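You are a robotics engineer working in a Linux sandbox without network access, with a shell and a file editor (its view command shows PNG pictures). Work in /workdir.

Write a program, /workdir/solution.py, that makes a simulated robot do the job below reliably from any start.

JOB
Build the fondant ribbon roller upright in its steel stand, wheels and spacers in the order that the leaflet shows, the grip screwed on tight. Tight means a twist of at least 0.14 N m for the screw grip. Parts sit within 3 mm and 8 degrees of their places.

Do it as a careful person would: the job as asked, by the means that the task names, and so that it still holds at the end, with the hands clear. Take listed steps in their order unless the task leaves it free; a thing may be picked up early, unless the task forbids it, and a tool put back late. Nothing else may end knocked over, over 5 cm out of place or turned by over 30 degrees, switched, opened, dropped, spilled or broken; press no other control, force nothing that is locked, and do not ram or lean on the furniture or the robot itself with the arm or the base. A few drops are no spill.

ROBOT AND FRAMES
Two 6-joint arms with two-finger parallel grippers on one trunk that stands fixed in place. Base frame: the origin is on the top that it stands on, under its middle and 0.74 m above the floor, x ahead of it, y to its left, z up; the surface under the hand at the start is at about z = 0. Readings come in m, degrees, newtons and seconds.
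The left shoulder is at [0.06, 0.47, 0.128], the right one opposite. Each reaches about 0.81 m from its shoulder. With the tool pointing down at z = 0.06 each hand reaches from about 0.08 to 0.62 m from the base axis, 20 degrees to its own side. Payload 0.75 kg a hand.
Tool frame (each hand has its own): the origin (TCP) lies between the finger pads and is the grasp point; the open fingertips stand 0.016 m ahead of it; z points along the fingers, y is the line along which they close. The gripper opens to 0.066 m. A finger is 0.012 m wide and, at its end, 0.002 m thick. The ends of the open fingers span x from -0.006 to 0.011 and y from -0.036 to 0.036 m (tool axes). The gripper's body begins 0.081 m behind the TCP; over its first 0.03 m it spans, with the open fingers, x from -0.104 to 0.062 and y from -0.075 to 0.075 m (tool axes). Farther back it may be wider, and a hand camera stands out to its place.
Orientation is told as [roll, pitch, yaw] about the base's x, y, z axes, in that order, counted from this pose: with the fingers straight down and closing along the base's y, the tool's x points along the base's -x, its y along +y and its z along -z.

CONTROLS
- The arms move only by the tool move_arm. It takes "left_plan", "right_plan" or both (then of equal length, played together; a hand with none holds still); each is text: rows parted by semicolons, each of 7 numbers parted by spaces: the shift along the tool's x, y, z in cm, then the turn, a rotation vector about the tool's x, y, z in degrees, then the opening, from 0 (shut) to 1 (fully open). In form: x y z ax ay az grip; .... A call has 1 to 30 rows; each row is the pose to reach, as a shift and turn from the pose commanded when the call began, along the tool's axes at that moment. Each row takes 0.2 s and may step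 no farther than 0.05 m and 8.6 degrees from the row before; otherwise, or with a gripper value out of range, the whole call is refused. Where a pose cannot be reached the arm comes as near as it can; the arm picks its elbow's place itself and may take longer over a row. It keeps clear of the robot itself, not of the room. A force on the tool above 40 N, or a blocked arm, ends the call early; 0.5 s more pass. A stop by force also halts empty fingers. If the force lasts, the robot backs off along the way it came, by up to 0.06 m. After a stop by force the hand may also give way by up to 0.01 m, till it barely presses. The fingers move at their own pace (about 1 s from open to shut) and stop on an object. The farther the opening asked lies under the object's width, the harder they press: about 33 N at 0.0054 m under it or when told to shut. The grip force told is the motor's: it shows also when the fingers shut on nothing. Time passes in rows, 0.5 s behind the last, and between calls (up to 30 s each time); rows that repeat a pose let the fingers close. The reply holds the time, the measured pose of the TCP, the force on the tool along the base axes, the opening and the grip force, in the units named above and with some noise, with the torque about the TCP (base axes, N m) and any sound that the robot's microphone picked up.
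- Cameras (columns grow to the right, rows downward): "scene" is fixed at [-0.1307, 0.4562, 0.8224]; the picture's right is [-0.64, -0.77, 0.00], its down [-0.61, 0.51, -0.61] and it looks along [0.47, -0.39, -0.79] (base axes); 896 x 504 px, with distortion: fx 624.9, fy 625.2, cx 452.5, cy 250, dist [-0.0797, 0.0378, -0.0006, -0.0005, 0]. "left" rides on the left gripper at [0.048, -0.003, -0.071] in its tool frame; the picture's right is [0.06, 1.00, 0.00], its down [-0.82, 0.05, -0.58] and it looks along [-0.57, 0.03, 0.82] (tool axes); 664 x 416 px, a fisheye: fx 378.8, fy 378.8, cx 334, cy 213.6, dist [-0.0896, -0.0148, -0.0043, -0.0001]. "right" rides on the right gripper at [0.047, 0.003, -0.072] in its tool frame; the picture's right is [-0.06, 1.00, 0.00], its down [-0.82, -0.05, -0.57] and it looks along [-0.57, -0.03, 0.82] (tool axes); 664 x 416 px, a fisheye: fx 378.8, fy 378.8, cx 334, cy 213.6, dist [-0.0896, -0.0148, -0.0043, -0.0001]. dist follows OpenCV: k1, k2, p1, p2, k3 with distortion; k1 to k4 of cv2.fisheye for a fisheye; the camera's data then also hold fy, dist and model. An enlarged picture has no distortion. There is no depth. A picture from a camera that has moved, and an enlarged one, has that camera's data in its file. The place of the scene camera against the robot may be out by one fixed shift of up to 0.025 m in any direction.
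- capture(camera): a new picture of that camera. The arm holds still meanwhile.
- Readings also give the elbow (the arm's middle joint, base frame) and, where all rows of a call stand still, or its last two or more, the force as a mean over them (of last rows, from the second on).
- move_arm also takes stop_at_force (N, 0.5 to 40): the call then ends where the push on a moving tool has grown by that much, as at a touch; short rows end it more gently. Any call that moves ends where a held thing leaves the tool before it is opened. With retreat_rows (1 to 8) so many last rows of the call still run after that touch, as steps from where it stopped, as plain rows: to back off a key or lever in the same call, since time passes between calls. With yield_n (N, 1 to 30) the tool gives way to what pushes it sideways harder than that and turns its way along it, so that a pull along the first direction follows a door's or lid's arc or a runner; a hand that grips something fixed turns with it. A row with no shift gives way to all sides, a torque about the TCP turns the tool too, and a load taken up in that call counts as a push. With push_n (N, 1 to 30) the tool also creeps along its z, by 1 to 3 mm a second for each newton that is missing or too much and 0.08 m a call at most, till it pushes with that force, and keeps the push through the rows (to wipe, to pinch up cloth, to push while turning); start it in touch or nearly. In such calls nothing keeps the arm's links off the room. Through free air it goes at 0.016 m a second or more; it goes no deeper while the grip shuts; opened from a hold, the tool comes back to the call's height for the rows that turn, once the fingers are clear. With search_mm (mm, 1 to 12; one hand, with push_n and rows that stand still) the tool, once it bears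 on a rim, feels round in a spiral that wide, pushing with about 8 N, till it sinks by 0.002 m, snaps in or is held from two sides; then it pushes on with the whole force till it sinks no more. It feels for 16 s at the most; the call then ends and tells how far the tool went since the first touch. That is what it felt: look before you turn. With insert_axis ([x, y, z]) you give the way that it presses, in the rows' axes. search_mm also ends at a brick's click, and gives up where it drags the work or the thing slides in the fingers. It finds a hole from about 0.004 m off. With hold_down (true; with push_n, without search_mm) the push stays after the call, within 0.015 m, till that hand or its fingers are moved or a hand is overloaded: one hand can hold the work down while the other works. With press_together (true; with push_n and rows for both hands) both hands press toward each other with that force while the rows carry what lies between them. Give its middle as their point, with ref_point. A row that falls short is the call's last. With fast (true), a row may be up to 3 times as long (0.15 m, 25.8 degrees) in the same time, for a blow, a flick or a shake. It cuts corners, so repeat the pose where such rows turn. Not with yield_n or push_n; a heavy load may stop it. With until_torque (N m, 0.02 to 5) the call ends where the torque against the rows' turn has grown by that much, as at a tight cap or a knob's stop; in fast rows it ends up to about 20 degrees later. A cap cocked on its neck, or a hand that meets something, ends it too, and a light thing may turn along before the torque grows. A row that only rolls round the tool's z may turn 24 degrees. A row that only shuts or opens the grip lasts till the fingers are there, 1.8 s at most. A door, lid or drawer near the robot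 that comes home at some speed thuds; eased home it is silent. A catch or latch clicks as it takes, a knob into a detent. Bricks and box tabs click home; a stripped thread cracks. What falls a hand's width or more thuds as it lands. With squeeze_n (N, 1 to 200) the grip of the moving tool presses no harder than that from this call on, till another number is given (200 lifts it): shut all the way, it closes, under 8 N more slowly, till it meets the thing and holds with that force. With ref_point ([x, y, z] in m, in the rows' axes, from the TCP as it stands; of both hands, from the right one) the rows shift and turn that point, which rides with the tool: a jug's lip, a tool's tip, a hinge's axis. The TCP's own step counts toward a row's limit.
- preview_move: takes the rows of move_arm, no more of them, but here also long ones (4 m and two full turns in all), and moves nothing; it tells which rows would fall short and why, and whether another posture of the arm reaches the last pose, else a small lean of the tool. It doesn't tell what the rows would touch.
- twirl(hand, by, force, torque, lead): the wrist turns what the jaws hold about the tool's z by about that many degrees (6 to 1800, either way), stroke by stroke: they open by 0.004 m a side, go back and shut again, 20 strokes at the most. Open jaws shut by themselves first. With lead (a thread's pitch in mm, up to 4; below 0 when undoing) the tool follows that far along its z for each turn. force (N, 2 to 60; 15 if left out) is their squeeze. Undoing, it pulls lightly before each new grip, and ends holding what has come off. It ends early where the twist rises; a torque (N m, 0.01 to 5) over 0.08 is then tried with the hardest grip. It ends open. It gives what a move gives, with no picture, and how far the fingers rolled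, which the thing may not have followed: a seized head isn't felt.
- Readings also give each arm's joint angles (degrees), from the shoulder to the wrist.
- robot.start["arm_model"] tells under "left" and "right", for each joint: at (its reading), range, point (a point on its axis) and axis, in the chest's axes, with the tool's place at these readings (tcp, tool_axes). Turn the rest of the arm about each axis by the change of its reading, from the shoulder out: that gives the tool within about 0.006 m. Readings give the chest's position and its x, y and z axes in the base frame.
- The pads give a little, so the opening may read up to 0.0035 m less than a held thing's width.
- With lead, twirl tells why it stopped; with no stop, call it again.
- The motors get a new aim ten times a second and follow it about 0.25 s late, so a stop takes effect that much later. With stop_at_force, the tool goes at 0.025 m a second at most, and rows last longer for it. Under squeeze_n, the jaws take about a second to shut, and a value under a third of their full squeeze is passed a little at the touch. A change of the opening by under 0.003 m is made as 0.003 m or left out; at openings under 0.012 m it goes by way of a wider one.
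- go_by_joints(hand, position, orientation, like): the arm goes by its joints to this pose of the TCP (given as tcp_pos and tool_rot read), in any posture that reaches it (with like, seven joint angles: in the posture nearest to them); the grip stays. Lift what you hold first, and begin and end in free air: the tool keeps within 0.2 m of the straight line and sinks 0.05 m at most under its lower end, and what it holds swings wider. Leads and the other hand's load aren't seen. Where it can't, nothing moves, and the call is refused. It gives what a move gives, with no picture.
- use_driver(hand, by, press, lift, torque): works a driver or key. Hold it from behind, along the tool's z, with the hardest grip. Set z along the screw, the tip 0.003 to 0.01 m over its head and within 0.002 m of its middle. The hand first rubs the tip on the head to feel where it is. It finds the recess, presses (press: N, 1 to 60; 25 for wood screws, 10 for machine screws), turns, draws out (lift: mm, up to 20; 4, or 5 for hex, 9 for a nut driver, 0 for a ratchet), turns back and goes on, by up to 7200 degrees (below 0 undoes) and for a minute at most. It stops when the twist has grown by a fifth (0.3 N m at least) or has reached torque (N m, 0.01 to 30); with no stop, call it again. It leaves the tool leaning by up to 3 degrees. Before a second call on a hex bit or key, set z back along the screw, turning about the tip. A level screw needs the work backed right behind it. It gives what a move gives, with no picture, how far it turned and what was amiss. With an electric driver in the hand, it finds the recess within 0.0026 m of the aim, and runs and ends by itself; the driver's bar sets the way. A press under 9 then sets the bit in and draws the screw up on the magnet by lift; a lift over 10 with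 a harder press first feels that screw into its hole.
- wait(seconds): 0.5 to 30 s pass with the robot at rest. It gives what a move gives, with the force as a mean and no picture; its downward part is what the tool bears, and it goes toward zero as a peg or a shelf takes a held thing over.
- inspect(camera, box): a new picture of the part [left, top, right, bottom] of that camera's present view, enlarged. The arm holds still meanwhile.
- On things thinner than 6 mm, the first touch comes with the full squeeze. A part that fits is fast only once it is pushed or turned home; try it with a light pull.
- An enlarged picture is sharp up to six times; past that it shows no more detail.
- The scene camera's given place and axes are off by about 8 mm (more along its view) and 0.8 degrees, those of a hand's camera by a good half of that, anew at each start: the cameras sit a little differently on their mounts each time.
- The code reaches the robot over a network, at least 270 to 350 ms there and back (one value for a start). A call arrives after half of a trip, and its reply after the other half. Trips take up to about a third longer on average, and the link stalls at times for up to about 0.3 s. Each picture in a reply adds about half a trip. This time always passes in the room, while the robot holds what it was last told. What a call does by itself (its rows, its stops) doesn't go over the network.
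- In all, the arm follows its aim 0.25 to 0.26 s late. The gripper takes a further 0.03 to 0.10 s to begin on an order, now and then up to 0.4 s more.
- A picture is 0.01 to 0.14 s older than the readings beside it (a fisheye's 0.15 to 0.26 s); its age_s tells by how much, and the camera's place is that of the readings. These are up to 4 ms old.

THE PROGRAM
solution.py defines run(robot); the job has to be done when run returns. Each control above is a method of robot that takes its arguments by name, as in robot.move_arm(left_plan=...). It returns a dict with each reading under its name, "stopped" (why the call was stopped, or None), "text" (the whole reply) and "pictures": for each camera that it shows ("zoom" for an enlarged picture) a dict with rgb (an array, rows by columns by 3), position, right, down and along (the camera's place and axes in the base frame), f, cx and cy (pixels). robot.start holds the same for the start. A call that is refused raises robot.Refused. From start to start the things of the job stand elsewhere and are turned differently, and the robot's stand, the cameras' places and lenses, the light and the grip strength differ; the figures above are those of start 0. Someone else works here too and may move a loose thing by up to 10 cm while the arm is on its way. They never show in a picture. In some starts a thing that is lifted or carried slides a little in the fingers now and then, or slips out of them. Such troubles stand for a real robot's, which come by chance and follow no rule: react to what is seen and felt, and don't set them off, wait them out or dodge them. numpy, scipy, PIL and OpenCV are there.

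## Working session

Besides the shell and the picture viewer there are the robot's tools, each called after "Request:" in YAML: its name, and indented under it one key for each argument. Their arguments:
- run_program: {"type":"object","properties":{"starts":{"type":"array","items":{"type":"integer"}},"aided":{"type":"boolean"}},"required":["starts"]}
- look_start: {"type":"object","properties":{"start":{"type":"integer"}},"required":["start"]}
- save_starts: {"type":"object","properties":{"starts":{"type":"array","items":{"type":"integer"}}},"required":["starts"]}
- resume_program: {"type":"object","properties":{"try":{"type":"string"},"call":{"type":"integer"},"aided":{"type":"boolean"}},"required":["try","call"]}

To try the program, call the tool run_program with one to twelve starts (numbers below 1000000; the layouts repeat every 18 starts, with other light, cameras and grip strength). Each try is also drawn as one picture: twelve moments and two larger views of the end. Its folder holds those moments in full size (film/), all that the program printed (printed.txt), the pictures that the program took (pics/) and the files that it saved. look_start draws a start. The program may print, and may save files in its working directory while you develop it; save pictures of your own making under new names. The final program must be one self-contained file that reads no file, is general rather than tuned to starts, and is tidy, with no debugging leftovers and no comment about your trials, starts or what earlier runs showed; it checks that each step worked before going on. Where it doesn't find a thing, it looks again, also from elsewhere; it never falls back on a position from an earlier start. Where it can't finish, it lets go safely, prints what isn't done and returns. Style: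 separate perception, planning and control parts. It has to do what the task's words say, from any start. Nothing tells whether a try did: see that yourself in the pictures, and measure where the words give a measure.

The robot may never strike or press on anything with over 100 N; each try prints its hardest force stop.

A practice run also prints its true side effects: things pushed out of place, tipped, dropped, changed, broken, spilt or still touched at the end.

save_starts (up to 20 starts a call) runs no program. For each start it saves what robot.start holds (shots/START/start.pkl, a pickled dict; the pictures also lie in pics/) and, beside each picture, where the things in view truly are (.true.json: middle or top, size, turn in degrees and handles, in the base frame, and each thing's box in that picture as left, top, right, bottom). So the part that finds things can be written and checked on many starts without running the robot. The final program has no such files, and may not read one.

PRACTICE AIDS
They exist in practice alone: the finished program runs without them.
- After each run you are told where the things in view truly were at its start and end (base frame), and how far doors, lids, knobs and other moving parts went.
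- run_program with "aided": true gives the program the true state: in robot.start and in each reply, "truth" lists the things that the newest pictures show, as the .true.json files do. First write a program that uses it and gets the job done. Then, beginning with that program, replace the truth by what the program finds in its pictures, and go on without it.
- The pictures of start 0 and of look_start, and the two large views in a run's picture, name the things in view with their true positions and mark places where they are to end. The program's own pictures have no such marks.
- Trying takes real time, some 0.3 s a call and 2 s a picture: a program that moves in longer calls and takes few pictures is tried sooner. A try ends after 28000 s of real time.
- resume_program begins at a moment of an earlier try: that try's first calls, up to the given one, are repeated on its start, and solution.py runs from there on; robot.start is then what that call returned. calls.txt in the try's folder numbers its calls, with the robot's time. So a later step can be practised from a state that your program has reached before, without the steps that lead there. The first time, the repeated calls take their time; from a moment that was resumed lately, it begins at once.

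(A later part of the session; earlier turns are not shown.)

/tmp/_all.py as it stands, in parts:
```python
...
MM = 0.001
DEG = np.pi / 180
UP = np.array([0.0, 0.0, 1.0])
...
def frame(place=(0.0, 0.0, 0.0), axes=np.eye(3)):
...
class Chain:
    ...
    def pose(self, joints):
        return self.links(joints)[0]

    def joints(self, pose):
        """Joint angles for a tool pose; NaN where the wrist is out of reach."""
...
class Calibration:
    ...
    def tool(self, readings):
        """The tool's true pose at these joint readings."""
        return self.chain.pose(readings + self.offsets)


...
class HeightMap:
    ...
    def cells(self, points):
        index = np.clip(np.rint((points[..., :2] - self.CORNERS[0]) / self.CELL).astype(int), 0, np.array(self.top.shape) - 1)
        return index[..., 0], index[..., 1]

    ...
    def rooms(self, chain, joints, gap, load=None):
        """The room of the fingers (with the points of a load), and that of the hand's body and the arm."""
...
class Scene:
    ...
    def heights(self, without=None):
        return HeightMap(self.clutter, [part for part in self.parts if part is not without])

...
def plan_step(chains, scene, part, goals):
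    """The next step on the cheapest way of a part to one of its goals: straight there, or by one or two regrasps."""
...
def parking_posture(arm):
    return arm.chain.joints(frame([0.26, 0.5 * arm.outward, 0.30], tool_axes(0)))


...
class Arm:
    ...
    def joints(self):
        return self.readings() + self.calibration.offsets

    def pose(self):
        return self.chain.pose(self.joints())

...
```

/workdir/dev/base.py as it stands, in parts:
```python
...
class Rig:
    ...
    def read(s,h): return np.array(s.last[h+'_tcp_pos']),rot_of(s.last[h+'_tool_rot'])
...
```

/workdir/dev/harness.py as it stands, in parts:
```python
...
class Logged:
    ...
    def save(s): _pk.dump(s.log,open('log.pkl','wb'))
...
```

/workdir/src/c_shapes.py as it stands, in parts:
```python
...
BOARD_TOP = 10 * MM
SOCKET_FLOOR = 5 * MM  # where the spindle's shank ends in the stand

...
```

```bash
cd /workdir; cat src/g_parts.py src/h_clutter.py src/k_room.py
```

```text
# ----------------------------------------------------------------------------
# Perception: finding the stand, the spindle and the screw grip
# ----------------------------------------------------------------------------


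def peaks(score, apart, least):
    """Indices of the local maxima of a map, best first."""
    found = np.argwhere((score == ndimage.maximum_filter(score, apart)) & (score > least))
    return [tuple(index) for index in found[np.argsort(-score[tuple(found.T)])]]


def square_outline(width, yaw):
    """Filters for PlanView.lean that answer to the edges of a square (width in mm)."""
    span = np.arange(-int(width), int(width) + 1)
    x, y = np.meshgrid(span, span, indexing="ij")
    u, v = np.abs(x * np.cos(yaw) + y * np.sin(yaw)), np.abs(y * np.cos(yaw) - x * np.sin(yaw))
    band = np.clip(1.7 - np.abs(np.maximum(u, v) - width / 2), 0, 1)
    weight = band * np.sign(u - v) / band.sum()
    return [(weight * twist(2 * yaw)).astype(np.float32) for twist in (np.cos, np.sin)]


def find_stand(views):
    """The stand's pose, from the two squares that its top shows in all views at once; or None."""
    grid = level_grid(*WORK_AREA, STAND.height, MM)
    lean, count = np.zeros((2,) + grid.shape[:2], np.float32), np.ones(grid.shape[:2], np.float32)
    for view in views:
        plan = PlanView(view, STAND.height)
        lean[:, plan.window[0], plan.window[1]] += plan.lean
        count[plan.window] += plan.valid
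    yaws = np.arange(-45, 45, 5) * DEG
    scores = np.array([np.prod([np.maximum(sum(cv2.filter2D(part / count, -1, kernel)
                                               for part, kernel in zip(lean, square_outline(width, yaw))), 0)
                                for width in (STAND.width / MM, 23.5)], 0) for yaw in yaws])
    fits = [fit_shape(STAND.shape, frame(grid[index] * [1, 1, 0], about(2, yaws[scores[:, index[0], index[1]].argmax()])),
                      views, freedom((1.5, 1.5, 0), (0, 0, 2))) for index in peaks(scores.max(0), 31, 0.03)[:3]]
    best = max(fits, key=lambda fit: fit.support, default=None)
    return best.pose if best and best.support > 0.4 else None


class Patch:
    """The purple that a view shows round a place, redrawn on a card that faces the camera, one pixel a millimetre."""

    HALF = 50

    def __init__(self, view, place):
        self.eye, self.range, along = view.eye, length(place - view.eye), unit(place - view.eye)
        right = unit(np.cross(view.pose[:3, 1], along))
        self.axes = np.c_[right, np.cross(along, right), along]
        span = np.arange(-self.HALF, self.HALF + 1) * MM
        points = place + span[None, :, None] * right + span[:, None, None] * self.axes[:, 1]
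        self.valid = view.sample(view.clear_mask, points, cv2.INTER_NEAREST).astype(np.float32)
        self.purple = view.sample(view.purple, points) * self.valid

    def overlap(self, kind, pose):
        """The purple area within the outline of a part's purple pieces, and that outline's whole area."""
        pieces = [(solid, 1.0) for solid in kind.shape.solids]
        if kind is SPINDLE:
            pieces = pieces[:2] + [(pieces[2][0], 0.0)] * int(to_local(pose, self.eye)[2] > FLANGE_TOP)
        mask = np.zeros(self.valid.shape, np.float32)
        for solid, purple in pieces:
            local = (to_world(pose, solid.corners) - self.eye) @ self.axes
            pixels = local[:, :2] / np.maximum(local[:, 2:], 0.01) * self.range / MM + self.HALF
            pixels -= 0.6 * unit(pixels - pixels.mean(0))
            cv2.fillConvexPoly(mask, cv2.convexHull(np.int32(pixels * 16)), purple, shift=4)
        return np.vdot(mask, self.purple), np.vdot(mask, self.valid)


# The ways in which the purple parts come to rest: the lean of the part's z axis, and the height of its purple middle.
RESTS = {SPINDLE.name: [(0, 31 * MM), (0, 31 * MM + BOARD_TOP), (88 * DEG, 15 * MM)],
         GRIP.name: [(93 * DEG, 15 * MM), (93 * DEG, 15 * MM + BOARD_TOP), (0, 24 * MM), (np.pi, 24 * MM)]}


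def purple_middle(kind):
    return UP * (FLANGE_TOP if kind is SPINDLE else kind.height) / 2


def match_outline(kind, lean, place, patches):
    """The pose near a resting one in which a part's outline best covers the patches' purple, and the purple share of it."""
    lying = 0 < lean < np.pi

    def pose_of(values):
        tip, rise = np.tanh(values[3:] / 4) * lying
        axes = about(2, values[0] * 15 * DEG) @ about(1, lean + tip * 20 * DEG)
        return frame(place + np.r_[values[1:3] * 5, rise * 12] * MM, axes) @ frame(-purple_middle(kind))

    def areas(values):
        return np.mean([patch.overlap(kind, pose_of(values)) for patch in patches], 0)

    def loss(values):
        purple, whole = areas(values)
        return whole - 2 * purple + 4 * np.sum(values[3:]**2)

    turns = np.arange(0, 24, 2) if lying else np.arange(0, 6, 2)
    starts = [min((np.array([turn, 0, 0, 0, 0.0]) for turn in turns), key=loss)]
    starts += [starts[0] + [12, 0, 0, 0, 0]] * int(lying)
    best = min((minimize(loss, start, method="Nelder-Mead", options=dict(
        initial_simplex=np.vstack([start, start + np.eye(5)]), xatol=0.1, fatol=2, maxfev=150)) for start in starts),
        key=lambda result: result.fun)
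    purple, whole = areas(best.x)
    return pose_of(best.x), purple / max(whole, 1)


def refit(kind, pose, views, slack=1.5, others=()):
    """Fits a part that rests at about this pose; slack is the shift to expect, in mm."""
    if abs(pose[2, 2]) > np.cos(5 * DEG):
        upright = frame(pose[:3, 3], about(2, np.arctan2(pose[1, 0], pose[0, 0])) @ about(0, np.pi * (pose[2, 2] < 0)))
        return fit_shape(kind.shape, upright, views, freedom((slack, slack, 0), (0, 0, 7 * (kind is SPINDLE))), others)
    level = about(2, np.arctan2(pose[1, 2], pose[0, 2]))
    solid = len(views) > 1
    ways = freedom((slack, slack, 0.3 + solid), (0, 1 + 2 * solid, 2), level)
    if kind is SPINDLE:
        ways = np.vstack([ways, freedom((0, 0, 0), (0, 0, 15), pose[:3, :3])])
    return fit_shape(kind.shape, pose, views, ways, others)


def find_purple(kind, views, low, high):
    """The pose of the spindle or the grip between two corners of the top; or None."""
    found = []
    for lean, height in RESTS[kind.name]:
        grid = level_grid(low, high, height, 3 * MM)
        valid = np.array([view.sample(view.clear_mask, grid, cv2.INTER_NEAREST) for view in views], np.float32)
        purple = np.array([view.sample(view.purple, grid) for view in views]) * valid
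        votes = ndimage.gaussian_filter(purple.sum(0) / (valid.sum(0) + 0.3), 2.5)
        for index in peaks(votes, 13, 0.3)[:4]:
            seeing = [view for view, seen in zip(views, valid) if seen[index]]
            seeing = seeing[::-1][::len(seeing) // 9 + 1]
            if len(seeing) > 1:
                pose, share = match_outline(kind, lean, grid[index], [Patch(view, grid[index]) for view in seeing])
                if share > 0.45:
                    fit = refit(kind, pose, seeing)
                    found.append((fit.support * share, fit.pose))
    score, pose = max(found, key=lambda entry: entry[0], default=(0, None))
    return pose if score > 0.24 else None
# ----------------------------------------------------------------------------
# Perception: everything else on the top, as a cloud of points
# ----------------------------------------------------------------------------


class DepthMap:
    """Depths from two views that were taken a short sidestep apart."""

    FOCAL, HALF = 330.0, np.array([440, 260])

    def __init__(self, first, second):
        if np.dot(second.eye - first.eye, first.pose[:3, 0]) < 0:
            first, second = second, first
        right, base = unit(second.eye - first.eye), length(second.eye - first.eye)
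        along = unit(np.cross(right, first.pose[:3, 1]))
        self.pose = frame(first.eye, np.c_[right, np.cross(along, right), along])
        columns, rows = np.meshgrid(*(np.arange(-half, half) / self.FOCAL for half in self.HALF))
        rays = np.stack([columns, rows, np.ones_like(rows)], -1) @ self.pose[:3, :3].T
        images = [view.sample(cv2.GaussianBlur(view.rgb, (0, 0), 0.8), view.eye + rays) for view in (first, second)]
        clear = [view.sample(view.clear_mask, view.eye + rays, cv2.INTER_NEAREST) > 0 for view in (first, second)]
        matcher = cv2.StereoSGBM_create(0, 144, 5, P1=400, P2=2400, disp12MaxDiff=1, preFilterCap=31, uniquenessRatio=10,
                                        speckleWindowSize=80, speckleRange=1, mode=cv2.STEREO_SGBM_MODE_SGBM_3WAY)
        shift = matcher.compute(*(np.pad(image, ((0, 0), (144, 0), (0, 0))) for image in images))[:, 144:] / 16
        partner = np.clip(np.arange(shift.shape[1]) - np.rint(shift).astype(int), 0, shift.shape[1] - 1)
        grey = cv2.cvtColor(images[0], cv2.COLOR_RGB2GRAY).astype(np.float32)
        texture = cv2.blur(np.abs(cv2.Sobel(grey, -1, 1, 0)) / 8, (3, 3)) > 1.5 + 0.004 * grey
        good = clear[0] & np.take_along_axis(clear[1], partner, 1) & (shift > 15)
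        self.depth = np.where(good, self.FOCAL * base / np.maximum(shift, 1), np.nan)
        self.points = (first.eye + rays * self.depth[..., None])[good & texture]

    def beyond(self, points):
        """How far the nearest surface seen round each point lies behind it; NaN where none was seen."""
        local = to_local(self.pose, points)
        pixels = np.rint(local[:, :2] / np.maximum(local[:, 2:], 1e-6) * self.FOCAL + self.HALF)
        inside = np.all((pixels >= 0) & (pixels < 2 * self.HALF), 1)
        columns, rows = (pixels * inside[:, None]).astype(int).T
        nearest = cv2.erode(np.nan_to_num(self.depth, nan=9).astype(np.float32), np.ones((7, 7), np.uint8))[rows, columns]
        return np.where(inside & (nearest < 9), nearest - local[:, 2], np.nan)


def find_clutter(pairs):
    """Points above the top on which the depth maps agree."""
    maps = [DepthMap(*pair) for pair in pairs]
    points = np.vstack([each.points for each in maps])
    points = points[np.all((points > np.r_[WORK_AREA[0] - 0.1, 6 * MM]) & (points < np.r_[WORK_AREA[1] + 0.1, 0.32]), 1)]
    points = points[np.unique(np.floor(points / (4 * MM)), axis=0, return_index=True)[1]]
    gaps = np.array([each.beyond(points) for each in maps])
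    agreeing, denying = (np.abs(gaps) < 0.012).sum(0), (gaps > 0.012).sum(0)
    points = points[(agreeing > denying) & ((agreeing > 1) | (points[:, 2] > 0.03))]
    return points[cKDTree(points).query_ball_point(points, 9 * MM, return_length=True) > 5]
# ----------------------------------------------------------------------------
# Planning: the room that the hands have
# ----------------------------------------------------------------------------


class Part:
    """A thing of known shape, and where it is believed to be."""

    def __init__(self, kind, pose):
        self.kind, self.pose = kind, pose

    def distance(self, points):
        return np.min([solid.distance(to_local(self.pose, points)) for solid in self.kind.shape.solids], 0)


def disk(radius):
    span = np.arange(-int(radius), int(radius) + 1)
    return (np.hypot(span[:, None], span) <= radius + 0.3).astype(np.uint8)


def carried(poses, points):
    """Points of the tool frame at each of many tool poses."""
    return np.einsum("pij,nj->pni", poses[:, :3, :3], points) + poses[:, None, :3, 3]


@functools.lru_cache
def finger_points(gap):
    return np.vstack([points for solid in finger_solids(gap)
                      for points in (solid.surface(14 * MM), [p for p in solid.surface(4 * MM) if p[2] > -8 * MM])])


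BODY_POINTS = np.vstack([solid.surface(16 * MM) for solid in HAND_BODY])


class HeightMap:
    """The height of whatever stands on the top, grown by a series of margins."""

    CELL = 2 * MM
    CORNERS = WORK_AREA + [[-0.2], [0.2]]
    MARGINS = np.array([0, 2, 4, 7, 10, 14, 20, 28]) * MM
    ROBOT = [((0.0, 0.0), 0.05, 0.6), ((0.06, 0.47), 0.10, 0.16), ((0.06, -0.47), 0.10, 0.16)]  # place, radius, height

    def __init__(self, clutter, parts):
        self.top = np.zeros(np.int32((self.CORNERS[1] - self.CORNERS[0]) / self.CELL), np.float32)
        np.maximum.at(self.top, self.cells(clutter), clutter[:, 2])
        self.top = cv2.dilate(self.top, disk(1))
        for place, radius, height in self.ROBOT:
            self.add_column(circle(radius, height, 20)[0] + [*place, 0])
        for part in parts:
            for solid in part.kind.shape.solids:
                self.add_column(to_world(part.pose, solid.corners))
        self.levels = [cv2.dilate(self.top, disk(margin / self.CELL)) + margin for margin in self.MARGINS]

    def cells(self, points):
        index = np.clip(np.rint((points[..., :2] - self.CORNERS[0]) / self.CELL).astype(int), 0, np.array(self.top.shape) - 1)
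        return index[..., 0], index[..., 1]

    def add_column(self, corners):
        column = np.zeros_like(self.top)
        outline = cv2.convexHull(np.int32((corners[:, 1::-1] - self.CORNERS[0, ::-1]) / self.CELL * 16))
        self.top = np.maximum(self.top, cv2.fillConvexPoly(column, outline, float(corners[:, 2].max()), shift=4))

    def room(self, points):
        """For each set of points, the widest margin that all of them keep; below zero if they keep none."""
        rows, columns = self.cells(points)
        room, clear = np.full(len(points), -MM), np.arange(len(points))
        for margin, level in zip(self.MARGINS, self.levels):
            clear = clear[np.all(points[clear, :, 2] > level[rows[clear], columns[clear]], 1)]
            room[clear] = margin
        return room

    def rooms(self, chain, joints, gap, load=None):
        """The room of the fingers (with the points of a load), and that of the hand's body and the arm."""
        tools, elbows, wrists, _ = chain.links(joints)
        shares = np.linspace(0, 1, 8)[:, None, None]
        links = np.concatenate([elbows + shares * (wrists - elbows), elbows + shares / 3 * (chain.shoulder - elbows)])
        arm_clear = self.room(links.swapaxes(0, 1) - 0.03 * UP) >= self.MARGINS[-1]
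        fingers = finger_points(round(gap, 3))
        return (self.room(carried(tools, fingers if load is None else np.vstack([fingers, load]))),
                np.where(arm_clear, self.room(carried(tools, BODY_POINTS)), -MM))

    def free_spots(self, radius):
        """Places on the bare top in front of the robot with nothing within radius, the roomiest first."""
        taken = cv2.morphologyEx(np.uint8(self.top > 0), cv2.MORPH_CLOSE, disk(8))
        space = ndimage.distance_transform_edt(~ndimage.binary_fill_holes(taken)) * self.CELL
        places = level_grid((0.06, -0.36), (0.50, 0.37), 0, 0.02).reshape(-1, 3)
        spots = []
        for place in places[np.argsort(-space[self.cells(places)])]:
            if space[self.cells(place)] > radius and all(length(place - spot) > 0.05 for spot in spots):
                spots.append(place)
        return spots[:14]


class Scene:
    """All that is known to stand on the top."""

    def __init__(self, clutter, stand, spindle, grip, rings):
        self.stand, self.spindle, self.grip = Part(STAND, stand), Part(SPINDLE, spindle), Part(GRIP, grip)
        self.loose_rings, self.stack = rings, []
        self.parts = [self.stand, self.spindle, self.grip] + rings + [Part(PEG, frame(ring.pose[:3, 3] * [1, 1, 0])) for ring in rings]
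        self.clutter = self.without_parts(clutter)

    def without_parts(self, points):
        """Leaves out the points of the known parts, the smear that stereo draws round them, and stray specks."""
        for part in self.parts:
            top = max(to_world(part.pose, solid.corners)[:, 2].max() for solid in part.kind.shape.solids)
            distance, smear = part.distance(points), 0.035 if part.kind in RINGS else 0.02
            points = points[(distance > 8 * MM) & ((distance > smear) | (points[:, 2] > top + 8 * MM) | (points[:, 2] < 1.5 * BOARD_TOP))]
        cells = tuple(np.int32((points[:, :2] - points[:, :2].min(0)) / (6 * MM)).T)
        taken = np.zeros(np.max(cells, 1) + 1, bool)
        taken[cells] = True
        patch = ndimage.label(taken, np.ones((3, 3)))[0][cells]
        points = points[np.bincount(patch)[patch] > 30]
        points[points[:, 2] < 2 * BOARD_TOP, 2] = BOARD_TOP / 2  # a fingertip may graze a board, if there is no better way
        return points

    def heights(self, without=None):
        return HeightMap(self.clutter, [part for part in self.parts if part is not without])

    def around(self, part):
        """Shapes and poses of the parts that may hide this one."""
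        return [(other.kind.shape, other.pose) for other in self.parts
                if other is not part and other.kind is not PEG and length(other.pose[:2, 3] - part.pose[:2, 3]) < 0.12]
```

```bash
cd /workdir; cat src/l_grasps.py src/m_paths.py src/n_looks.py; cat dev/lib.py dev/t18.py dev/t19.py dev/t20.py; ls runs
```

```text
# ----------------------------------------------------------------------------
# Planning: grasps, and the steps that bring a part to its place
# ----------------------------------------------------------------------------

Grasp = namedtuple("Grasp", "pose width cost")  # pose: the tool in the part's frame
HOVER = 0.05  # the hands come down on everything from this far above
SPINS = frame(axes=about(2, np.arange(24) * 15 * DEG))


def grasp_across(height, width, lean, depth, cost=0.0, x=PAD_X):
    """Fingers on either side of a part's axis at this height, leaning from it by lean degrees; lengths in mm."""
    return Grasp(frame(UP * height * MM, tool_axes(0, lean * DEG)) @ frame([-x, 0, -depth * MM]), width * MM, cost)


SCREWING_GRASP = grasp_across(32, 27.7, 0, 8, x=0.0)


def grasps_of(kind):
    steep = [sign * lean for lean in (35, 42, 50, 57) for sign in (-1, 1)]
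    if kind is SPINDLE:
        return ([grasp_across(height, 12, lean, 8, cost + abs(lean) / 10)
                 for height, cost in ((110, 0), (132, 1)) for lean in (0, -10, 10, -20, 20)]
                + [grasp_across(76, 12, lean, 8) for lean in steep]
                + [grasp_across(69, 12, lean, 8) for lean in (-110, -90, -70, 70, 90, 110)])
    if kind is GRIP:
        by_ends = [Grasp(frame(UP * 23.6 * MM, about(0, sign * np.pi / 2)) @ frame([-PAD_X, 0, -7.5 * MM]), 47.3 * MM, 1.5)
                   for sign in (-1, 1)]
        return ([SCREWING_GRASP] + by_ends + [grasp_across(32, 27.7, lean, 8, 0.5) for lean in (-20, 20, -160, 160, 180)]
                + [grasp_across(26, 27.7, lean, 8) for lean in steep + [-140, -130, 130, 140]]
                + [grasp_across(height, 27.7, lean, depth, cost + abs(height - 24) / 15) for height in (13, 24, 36)
                   for lean in (-110, -90, -70, 70, 90, 110) for depth, cost in ((8, 0), (12, 1.5))])
    return [grasp_across(kind.height / MM / 2, kind.width / MM, lean, depth, cost + abs(lean) / 10)
            for lean in (0, -10, 10, -20, 20, -30, 30) for depth, cost in ((8, 0), (11.5, 1.5), (14.5, 4))]


def opening_for(grasp):
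    return min(grasp.width + 16 * MM, FULL_GAP)


def posture_costs(chain, tools, heights, gap):
    """How awkward each tool pose is; infinite where it, or the way down to it, is out of reach or blocked."""
    joints, above = chain.joints(tools), chain.joints(shifted(tools, UP * HOVER))
    costs = np.full(len(tools), np.inf)
    possible = chain.allowed(joints) & chain.allowed(above) & (np.abs(above - joints).max(-1) < 40 * DEG)
    possible &= np.abs(tools[:, 2, 1]) < np.sin(25 * DEG)
    if possible.any():
        fingers, body = heights.rooms(chain, joints[possible], gap)
        spare = np.minimum(np.minimum(above - chain.LOW, chain.HIGH - above), np.minimum(joints - chain.LOW, chain.HIGH - joints))
        costs[possible] = (np.interp(fingers / MM, [-1, 0, 2, 4, 7], [np.inf, 5, 2, 0.5, 0])
                           + np.interp(body / MM, [2, 4, 7, 10, 14, 20, 28], [np.inf, 12, 6, 3, 1.5, 0.5, 0])
                           + np.sum(np.maximum(1 - spare[possible] / (20 * DEG), 0), 1) * 2
                           + np.abs(joints[possible, 5]) / np.pi + 12 * np.abs(tools[possible, 2, 1]))
    return np.nan_to_num(costs, nan=np.inf, posinf=np.inf)


def level_y(pose):
    """The pose turned about its own z axis so that, if it leans, its y axis is level."""
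    if abs(pose[2, 2]) > np.cos(5 * DEG):
        return pose
    y = unit(np.cross(UP, pose[:3, 2]))
    return frame(pose[:3, 3], np.c_[np.cross(y, pose[:3, 2]), y, pose[:3, 2]])


def cost_table(chains, heights, poses, grasps):
    """Posture costs by a part's pose, arm, grasp and turn about the part's axis."""
    spun = np.array([level_y(pose) for pose in poses])[:, None] @ SPINS
    table = [[posture_costs(chain, (spun @ grasp.pose).reshape(-1, 4, 4), heights, opening_for(grasp)).reshape(spun.shape[:2])
              for grasp in grasps] for chain in chains]
    return np.moveaxis(np.array(table), 2, 0)


def resting_poses(kind, heights):
    """Poses in which a part can be put down on the way, to be taken again otherwise."""
    poses = []
    for spot in heights.free_spots(kind.width / 2 + 0.02):
        poses.append(frame(spot))
        if kind.hue == PURPLE:
            lean, height = next(rest for rest in RESTS[kind.name] if rest[0])
            poses += [frame(spot + UP * height, about(2, yaw) @ about(1, lean)) @ frame(-purple_middle(kind))
                      for yaw in np.arange(8) * np.pi / 4]
    axis = np.linspace(0, kind.height, 8)[:, None] * UP
    return [pose for pose in poses
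            if not heights.levels[-1][heights.cells(to_world(pose, axis))].max() > HeightMap.MARGINS[-1] + MM]


Step = namedtuple("Step", "arm grasp tool rest")  # take the part with the tool here; put it down at rest, unless that is None


def plan_step(chains, scene, part, goals):
    """The next step on the cheapest way of a part to one of its goals: straight there, or by one or two regrasps."""
    grasps, heights = grasps_of(part.kind), scene.heights(without=part)
    own = np.array([grasp.cost for grasp in grasps])
    taking = cost_table(chains, scene.heights(), [part.pose], grasps)[0]
    placing = (cost_table(chains, heights, goals, grasps) + 0.6 * np.arange(len(goals))[:, None, None, None]).min(0)
    placing = placing.reshape(placing.shape[:2] + (4, 6)).min(2).max(2) if part.kind is SPINDLE else placing.min(2)
    if part.kind is GRIP:
        placing[:, [grasp is not SCREWING_GRASP for grasp in grasps]] = np.inf
    regrasp = 10.0
    onward, rests = [placing], [None]
    if (taking.min(2) + own + placing).min() > regrasp:
        poses = resting_poses(part.kind, heights)
        if poses:
            resting = cost_table(chains, heights, poses, grasps).min(3)
            after = placing
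            for _ in range(2):
                via = resting + (resting + own + after).min((1, 2))[:, None, None] + regrasp
                after = np.minimum(placing, via.min(0))
            onward, rests = onward + list(via), rests + poses
    total = np.array(onward) + taking.min(2) + own
    if not np.isfinite(total.min()):
        raise Trouble(f"no hand has room to move the {part.kind.name}")
    rest, arm, grasp = np.unravel_index(total.argmin(), total.shape)
    tool = level_y(part.pose) @ SPINS[taking[arm, grasp].argmin()] @ grasps[grasp].pose
    return Step(arm, grasps[grasp], tool, rests[rest])


def best_placing(chain, heights, poses, held, gap):
    """Of some poses for a held part, the one that the arm reaches best; the first ones are preferred."""
    poses = np.asarray(poses)
    costs = posture_costs(chain, (poses @ inverse(held)).reshape(-1, 4, 4), heights, gap).reshape(poses.shape[:2])
    costs += 0.6 * np.arange(len(poses))[:, None]
    if not np.isfinite(costs.min()):
        raise Trouble("the hand has no room to put the part down")
    return poses[np.unravel_index(costs.argmin(), costs.shape)]


# ----------------------------------------------------------------------------
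# Planning: paths
# ----------------------------------------------------------------------------


def eased(count):
    """Shares of a way that start and end gently."""
    shares = np.arange(1, count + 1) / count
    return 0.35 * shares + 0.65 * (1 - np.cos(np.pi * shares)) / 2


def straight(chain, start, end, step):
    """Joint angles for a straight move of the tool, about step a row."""
    turn = rotation_vector(end[:3, :3] @ start[:3, :3].T)
    shares = eased(int(max(length(end[:3, 3] - start[:3, 3]), 0.3 * length(turn)) / step) + 1)[:, None]
    return chain.joints(frame(start[:3, 3] + shares * (end[:3, 3] - start[:3, 3]), rotation(shares * turn) @ start[:3, :3]))


def sweep(chain, corners, step=0.028):
    """Joint angles for a move through the given joint angles, with the tool going about step a row."""
    fine = np.vstack([np.linspace(a, b, 12) for a, b in zip(corners, corners[1:])])
    poses = chain.pose(fine)
    steps = inverse(poses[:-1]) @ poses[1:]
    way = np.r_[0, np.cumsum(np.maximum(length(steps[:, :3, 3]), 0.3 * length(rotation_vector(steps[:, :3, :3]))))]
    wanted = eased(int(way[-1] / step) + 2) * way[-1]
    return np.stack([np.interp(wanted, way, joint) for joint in fine.T], 1)


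def within_reach(chain, pose):
    """Joint angles for a pose, or for the nearest one toward the shoulder that can be reached; or None."""
    inward = unit((chain.shoulder - pose[:3, 3]) * [1, 1, 0])
    joints = chain.joints(shifted(pose, np.arange(0, 0.25, 0.01)[:, None] * inward))
    return next(iter(joints[chain.allowed(joints)]), None)


def route(chain, heights, start, end, gap, load=None):
    """A path of joint angles between two postures, rising over whatever is in the way."""
    def raised(joints):
        above = [within_reach(chain, shifted(chain.pose(joints), UP * rise)) for rise in (0.04, 0.08, 0.13, 0.19, 0.25)]
        return [joints] + [each for each in above if each is not None]

    def cost(path):
        fingers, body = heights.rooms(chain, path, gap, load)
        return np.sum(np.interp(np.minimum(fingers, body) / MM, [-1, 4, 10, 20, 28], [200, 30, 5, 0.5, 0])) + len(path) / 4

    ways = [[start, up, down, end] for up in raised(start) for down in raised(end)]
    corners = min(ways, key=lambda corners: cost(sweep(chain, corners, 0.012)))
    if np.min(heights.rooms(chain, sweep(chain, corners, 0.012)[3:-3], gap, load), initial=1) < 0:
        raise Trouble("the arm has no free way")
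    return sweep(chain, corners)


# ----------------------------------------------------------------------------
# Planning: where to look from
# ----------------------------------------------------------------------------

SIGHT = np.array([-np.sin(27 * DEG), 0, np.cos(27 * DEG)])  # the middle of the camera's clear view, in the tool frame

# Survey stations of the left arm (mirrored for the right one): the aim's offset from the middle of the work,
# and the tool's yaw, tilt and side lean in degrees. They differ widely so that they pin down the arm's errors.
STATIONS = [(0.0, -0.09, -110, 7, 4), (0.03, 0.21, -81, -16, -11), (-0.02, -0.1, -82, -16, 18),
            (0.12, 0.11, -102, 20, -14), (0.01, 0.1, 10, 4, -7), (0.0, -0.15, 41, -28, -1)]


def station_postures(arm, middle, station):
    """Two postures a sidestep apart, high over everything, that look at a station's aim; none if out of reach."""
    dx, dy, yaw, tilt, side = station
    axes = tool_axes(arm.outward * yaw * DEG, tilt * DEG, arm.outward * side * DEG)
    sight = axes @ SIGHT
    place = middle + [dx, arm.outward * dy, 0] - sight * 0.33 / max(-sight[2], 0.6) - axes @ arm.calibration.mount[:3, 3]
    place = np.array([min(place[0], 0.42), place[1], max(place[2], 0.245)])
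    for _ in range(30):
        joints = arm.chain.joints(frame(place + np.outer([-0.022, 0.022], axes[:, 1]), axes))
        if arm.chain.allowed(joints).all() and np.all(joints[:, 2] > 30 * DEG) and length(place[:2]) > 0.2:
            return list(joints)
        place[:2] += 0.012 * unit([0.25, 0.42 * arm.outward] - place[:2])
    return []


def parking_posture(arm):
    return arm.chain.joints(frame([0.26, 0.5 * arm.outward, 0.30], tool_axes(0)))


def lookout(arm, tool, shape, held, points):
    """The tool pose next to this one from which the camera sees points past the held part."""
    back = -unit(tool[:3, 0] * [1, 1, 0])
    options = []
    for rise, aside in itertools.product((0.015, 0.03, 0.05), np.arange(-0.02, 0.06, 0.004)):
        pose = shifted(tool, UP * rise + back * aside)
        joints = arm.chain.joints(pose)
        if arm.chain.allowed(joints):
            view = arm.outlook(joints)
            seen = view.sees(points)
            for solid in shape.solids:
                seen &= ~solid.hides(to_local(pose @ held, points), to_local(pose @ held, view.eye), MM)
            options.append((seen.mean() - 3 * np.hypot(rise, aside), pose))
    return max(options, key=lambda option: option[0], default=(0, tool))[1]


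import glob,pickle,json,sys,time
_src=''.join(open(f).read() for f in sorted(glob.glob('/workdir/src/[a-y]_*.py')))
open('/tmp/_all.py','w').write(_src); exec(compile(_src,'/tmp/_all.py','exec'))
from PIL import Image
np.set_printoptions(linewidth=220,suppress=True,precision=2)
cv2.setNumThreads(1)
def loadpic(path):
    p=json.load(open(path[:-4]+'.json')); p['rgb']=np.array(Image.open(path).convert('RGB')); return p
def readpose(d,h): return frame(d[h+'_tcp_pos'],Rotation.from_euler('xyz',d[h+'_tool_rot'],degrees=True).as_matrix()@FINGERS_DOWN)
def things(T): return T['things'] if isinstance(T,dict) else T
def draw(view,shape,pose,img,scale=1,col=(255,0,0),others=()):
    s=EdgeSearch(shape,pose,[view],.002,others)
    for u,v in (view.project(s.points)+.5)*scale-.5: cv2.circle(img,(int(round(u)),int(round(v))),1 if scale>2 else 0,col,-1)
def mont(ims,cols,out):
    h=max(i.shape[0] for i in ims); w=max(i.shape[1] for i in ims); M=np.zeros((h*((len(ims)+cols-1)//cols),w*cols,3),np.uint8)
    for k,i in enumerate(ims): M[k//cols*h:k//cols*h+i.shape[0],k%cols*w:k%cols*w+i.shape[1]]=i
    Image.fromarray(M).save(out)
class Run:
    def __init__(s,run):
        if not run.startswith('/'): run=glob.glob('/workdir/runs/'+run+'*')[0] if not '_' in run else '/workdir/runs/'+run
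        s.dir=run; s.L=pickle.load(open(run+'/log.pkl','rb')); s.st=st=s.L[0][2]
        s.cal={h:Calibration(Chain([.06,.47*k,.128]),inverse(readpose(st,h))@picture_pose(st['pictures'][h])) for h,k in (('left',1),('right',-1))}
        fs=[f for f in sorted(glob.glob(run+'/pics/*.png'),key=lambda f:int(f.split('/')[-1].split('_')[0])) if '/000_' not in f]; s.pics=[]; last=st
        for i,(n,kw,d) in enumerate(s.L[1:]):
            if 'left_tcp_pos' in d: last=d
            if n in('capture','inspect'): s.pics.append(dict(f=fs.pop(0),side=kw['camera'],last=last,zoom=n=='inspect',i=i+1))
        s.T=things(st.get('truth',[]))
    def view(s,k):
        p=s.pics[k]; pic=loadpic(p['f']); h=p['side']
        if p['zoom']: pic['dist']=[1/3,2/15,17/315,62/2835]
        return View(pic,s.cal[h],p['last'][h+'_finger_gap'])
    def true(s,name): return [t for t in s.T if t['name']==name]
def surveyed(run,redo=False,n=24):
    import os
    R=Run(run); f=f'/tmp/cal_{R.dir.split("/")[-1]}.pkl'
    if redo or not os.path.exists(f):
        S=Surveyor(list(R.cal.values()))
        for k in range(n): S.add(R.view(k))
        R.S=S; pickle.dump(([c.errors for c in R.cal.values()],[(m.kind.name,m.place) for m in S.rings()]),open(f,'wb'))
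    e,R.rings=pickle.load(open(f,'rb'))
    for c,x in zip(R.cal.values(),e): c.set_errors(x)
    R.views=[R.view(k) for k in range(n)]
    A=np.array([p for n,p in R.rings])[:,:2]
    if R.T:
        B=np.array([min([np.array(t['centre'][:2]) for t in R.true(n)],key=lambda c:length(c-p[:2])) for n,p in R.rings]); a=A-A.mean(0); b=B-B.mean(0)
        th=np.arctan2((b[:,0]*a[:,1]-b[:,1]*a[:,0]).sum(),(a*b).sum()); Q=about(2,th); R.W=frame(np.r_[A.mean(0),0]-Q@np.r_[B.mean(0),0],Q); R.res=length(to_world(R.W,np.c_[B,B[:,0]*0])[:,:2]-A); R.th=th
    return R
RUNS=['007_start27']+[f'008_start{s}' for s in (18,19,21,22,23,24,26,29,30,31,33,45)]
exec(open('/workdir/dev/lib.py').read())
import os
def scene_of(run):
    R=surveyed(run); f=f'/tmp/scene_{run}.pkl'
    if not os.path.exists(f):
        pickle.dump((find_clutter(list(zip(R.views[::2],R.views[1::2]))),find_stand(R.views),*[find_purple(k,R.views,*WORK_AREA) for k in(SPINDLE,GRIP)]),open(f,'wb'))
    d=pickle.load(open(f,'rb')); K={k.name:k for k in RINGS}
    return R,Scene(*d,[Part(K[n],frame(p)) for n,p in R.rings])
def show(S,st,part,ch):
    z=part.pose[:3,2]; H=S.heights(); q=ch[st.arm].joints(st.tool); r=H.rooms(ch[st.arm],q[None],opening_for(st.grasp))
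    return f"{'LR'[st.arm]}{np.arccos(min(1,-st.tool[2,2]))/DEG:.0f}°w{st.grasp.width*1000:.0f}[{r[0][0]*1000:.0f},{r[1][0]*1000:.0f}]"+('' if st.rest is None else f"→({st.rest[0,3]:.2f},{st.rest[1,3]:.2f},{'up' if st.rest[2,2]>.9 else 'lie'})")
if __name__=='__main__':
  for run in RUNS[int(sys.argv[1])::2]:
    R,S=scene_of(run); ch=[c.chain for c in R.cal.values()]; t=time.time(); print(run,[np.round(to_local(R.W,to_world(p.pose,UP*p.kind.height/2)),3).tolist() for p in(S.spindle,S.grip)])
    def go(part,goals):
        out=[]
        try:
            for _ in range(4):
                st=plan_step(ch,S,part,goals); out.append(show(S,st,part,ch))
                if st.rest is None: break
                part.pose=st.rest
        except Trouble as e: out.append(str(e))
        return ' '.join(out)
    print('  spindle',go(S.spindle,[S.stand.pose@frame(UP*(SOCKET_FLOOR+d*MM)) for d in(1,8,15)])); S.spindle.pose=S.stand.pose@frame(UP*SOCKET_FLOOR)
    z=FLANGE_TOP; o=[]
    for k in LEAFLET:
        r=next((r for r in S.loose_rings if r.kind is k),None)
        if r is None: continue
        o.append(go(r,[S.spindle.pose@frame(UP*(z+d*MM)) for d in(3,7,11,15,20,26,33)])); r.pose=S.spindle.pose@frame(UP*z); z+=k.height; S.loose_rings.remove(r)
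    print('  rings',' | '.join(o))
    print('  grip',go(S.grip,[S.spindle.pose@frame(UP*.151)]),f'{time.time()-t:.1f}s')
exec(open('/workdir/dev/t18.py').read().split("if __name__")[0])
def hmimg(H,x=(-.12,.6),y=(-.42,.45),k=2):
    i0,j0=H.cells(np.array([x[0],y[0]])); i1,j1=H.cells(np.array([x[1],y[1]])); T=H.top[i0:i1,j0:j1]
    im=cv2.applyColorMap(np.uint8(np.clip(np.sqrt(T/.2)*255,0,255)),cv2.COLORMAP_TURBO)[...,::-1].copy(); im[T==0]=0
    return cv2.resize(im[::-1,::-1],None,fx=k,fy=k,interpolation=0)
if __name__=='__main__': mont([hmimg(scene_of(r)[1].heights()) for r in sys.argv[1:]],2,'/tmp/m.png')
exec(open('/workdir/dev/lib.py').read())
L=pickle.load(open(f'/workdir/runs/{sys.argv[1]}/log.pkl','rb')); a,b=int(sys.argv[2]),int(sys.argv[3])
C={h:Chain([.06,.47*k,.128]) for h,k in (('left',1),('right',-1))}; cmd={}; n=0; prev={}; t=0
for name,kw,d in L[1:]:
    if name=='note': continue
    n+=1
    if name=='go_by_joints': cmd[kw['hand']]=frame(kw['position'],Rotation.from_euler('xyz',kw['orientation'],degrees=True).as_matrix()@FINGERS_DOWN)
    if name=='move_arm':
        h='left' if 'left_plan' in kw else 'right'; rows=[np.array(r.split(),float) for r in kw[h+'_plan'].split(';')]; r=rows[-1]
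        c0=C[h].joints(cmd[h]); cmd[h]=cmd[h]@frame(r[:3]/100,rotation(r[3:6]*DEG)); c=C[h].joints(cmd[h]); P=readpose(d,h); q=C[h].joints(P)
        if a<=n<=b: print(n,f"{len(rows):2d} {d['t']-t:4.1f}s {d['real']:4.1f}",'dcmd',np.clip((c-c0)/DEG,-9.99,9.99)[:5],'dq',np.clip((q-prev[h][0])/DEG,-9.99,9.99)[:5],'lead',((c-q)/DEG)[:5],'dp',np.round((P-prev[h][1])[:3,3]/MM,1))
        prev[h]=(q,P)
    elif a<=n<=b: print(n,name)
    t=d.get('t',t)
002_start9
003_start9
004_start13
004_start2
004_start7
005_start13
005_start2
005_start7
006_start9
007_start27
008_start18
008_start19
008_start21
008_start22
008_start23
008_start24
008_start26
008_start29
008_start30
008_start31
008_start33
008_start45
009_start27
009_start29
```

View /workdir/start0/pics/000_scene.png

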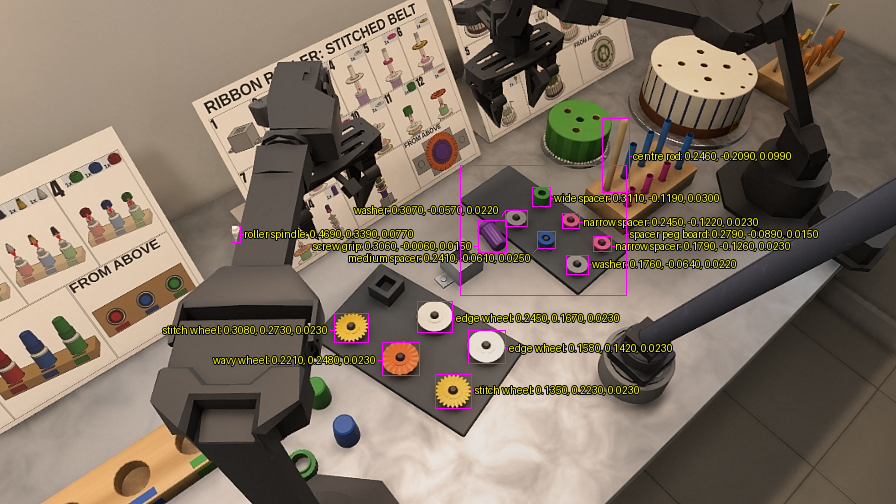

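```bash
cd /workdir; export OMP_NUM_THREADS=1 OPENBLAS_NUM_THREADS=1; sed -i 's/^SOCKET_FLOOR = 5 \* MM/SOCKET_FLOOR = 8 * MM/' src/c_shapes.py
cat > dev/ck.py <<'EOF'
exec(open('/workdir/dev/lib.py').read())
class U(pickle.Unpickler):
    def persistent_load(s,p): return None if p[0]=='robot' else globals()[p[1]]
def load(path): return U(open(path,'rb')).load()
def hmimg(H,x=(-.12,.6),y=(-.42,.45),k=2):
    i0,j0=H.cells(np.array([x[0],y[0]])); i1,j1=H.cells(np.array([x[1],y[1]])); T=H.top[i0:i1,j0:j1]
    im=cv2.applyColorMap(np.uint8(np.clip(np.sqrt(T/.2)*255,0,255)),cv2.COLORMAP_TURBO)[...,::-1].copy(); im[T==0]=0
    return cv2.resize(im[::-1,::-1],None,fx=k,fy=k,interpolation=0)
EOF
cat > dev/t21.py <<'EOF'
exec(open('/workdir/dev/ck.py').read())
job,extra,n,st=load('/workdir/runs/009_start29/ck_54_0.pkl')
S=job.scene; H=S.heights()
print(job.busy.side,[a.pose()[:3,3] for a in job.arms], S.spindle.pose[:3,3])
goals=[S.stand.pose @ frame(UP * (SOCKET_FLOOR + drop * MM)) for drop in (1, 8, 15)]
step=plan_step([a.chain for a in job.arms],S,S.spindle,goals); print(step.arm,step.tool[:3,3])
for a in job.arms:
    print(a.side,H.rooms(a.chain,np.array([a.joints(),parking_posture(a)]),.066), a.joints()/DEG)
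print(S.clutter[S.clutter[:,2]>.2].shape); c=S.clutter[S.clutter[:,2]>.2]; print(c[::max(1,len(c)//30)])
Image.fromarray(hmimg(H,(-.3,.85),(-.7,.7),1)).save('/tmp/m.png')
EOF
python dev/t21.py; cat runs/009_start29/printed.txt | tail -20
```

```text
left [array([0.3 , 0.07, 0.26]), array([ 0.26, -0.5 ,  0.3 ])] [ 0.28 -0.09  0.  ]
1 [ 0.29 -0.09  0.12]
left (array([0.03, 0.03]), array([ 0.03, -0.  ])) [-47.22  20.76  59.78 -28.17  98.38 -92.77]
right (array([-0., -0.]), array([-0., -0.])) [-10.03 -28.11 103.01   0.11 105.03  -9.84]
(523, 3)
[[-0.07  0.47  0.3 ]
 [-0.05  0.47  0.29]
 [-0.04 -0.42  0.32]
 [-0.03 -0.42  0.3 ]
 [-0.03 -0.42  0.31]
 [-0.03 -0.45  0.26]
 [-0.03  0.46  0.27]
 [-0.02 -0.43  0.31]
 [-0.02 -0.45  0.27]
 [-0.02 -0.43  0.31]
 [-0.02 -0.44  0.26]
 [-0.02 -0.42  0.3 ]
 [-0.01 -0.44  0.28]
 [-0.01  0.01  0.22]
 [-0.01 -0.44  0.25]
 [-0.01  0.45  0.24]
 [-0.   -0.44  0.26]
 [ 0.   -0.46  0.2 ]
 [ 0.   -0.44  0.24]
 [ 0.   -0.44  0.24]
 [ 0.01 -0.44  0.21]
 [ 0.01 -0.44  0.28]
 [ 0.02 -0.44  0.23]
 [ 0.02 -0.45  0.24]
 [ 0.03 -0.45  0.21]
 [ 0.04 -0.44  0.21]
 [ 0.65 -0.07  0.2 ]
 [ 0.66 -0.07  0.2 ]
 [ 0.66 -0.08  0.2 ]
 [ 0.66 -0.09  0.2 ]
 [ 0.66 -0.04  0.21]]
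         ~~~~~~~^^^^
  File "solution.py", line 1662, in dev_run
    act(); checkpoint(job,str(k))
    ~~~^^
  File "solution.py", line 1524, in seat_spindle
    arm, held, step = self.fetch(spindle, goals)
                      ~~~~~~~~~~^^^^^^^^^^^^^^^^
  File "solution.py", line 1513, in fetch
    arm, held, step = self.take(part, goals)
                      ~~~~~~~~~^^^^^^^^^^^^^
  File "solution.py", line 1458, in take
    self.travel(arm, arm.chain.joints(shifted(step.tool, UP * HOVER)))
    ~~~~~~~~~~~^^^^^^^^^^^^^^^^^^^^^^^^^^^^^^^^^^^^^^^^^^^^^^^^^^^^^^^
  File "solution.py", line 1396, in travel
    path = route(arm.chain, self.scene.heights(), arm.joints(), joints, max(arm.gap(), arm.opening * FULL_GAP))
  File "solution.py", line 1166, in route
    raise Trouble("the arm has no free way")
<run_path>.Trouble: the arm has no free way

cpu 48 t 151.4
```

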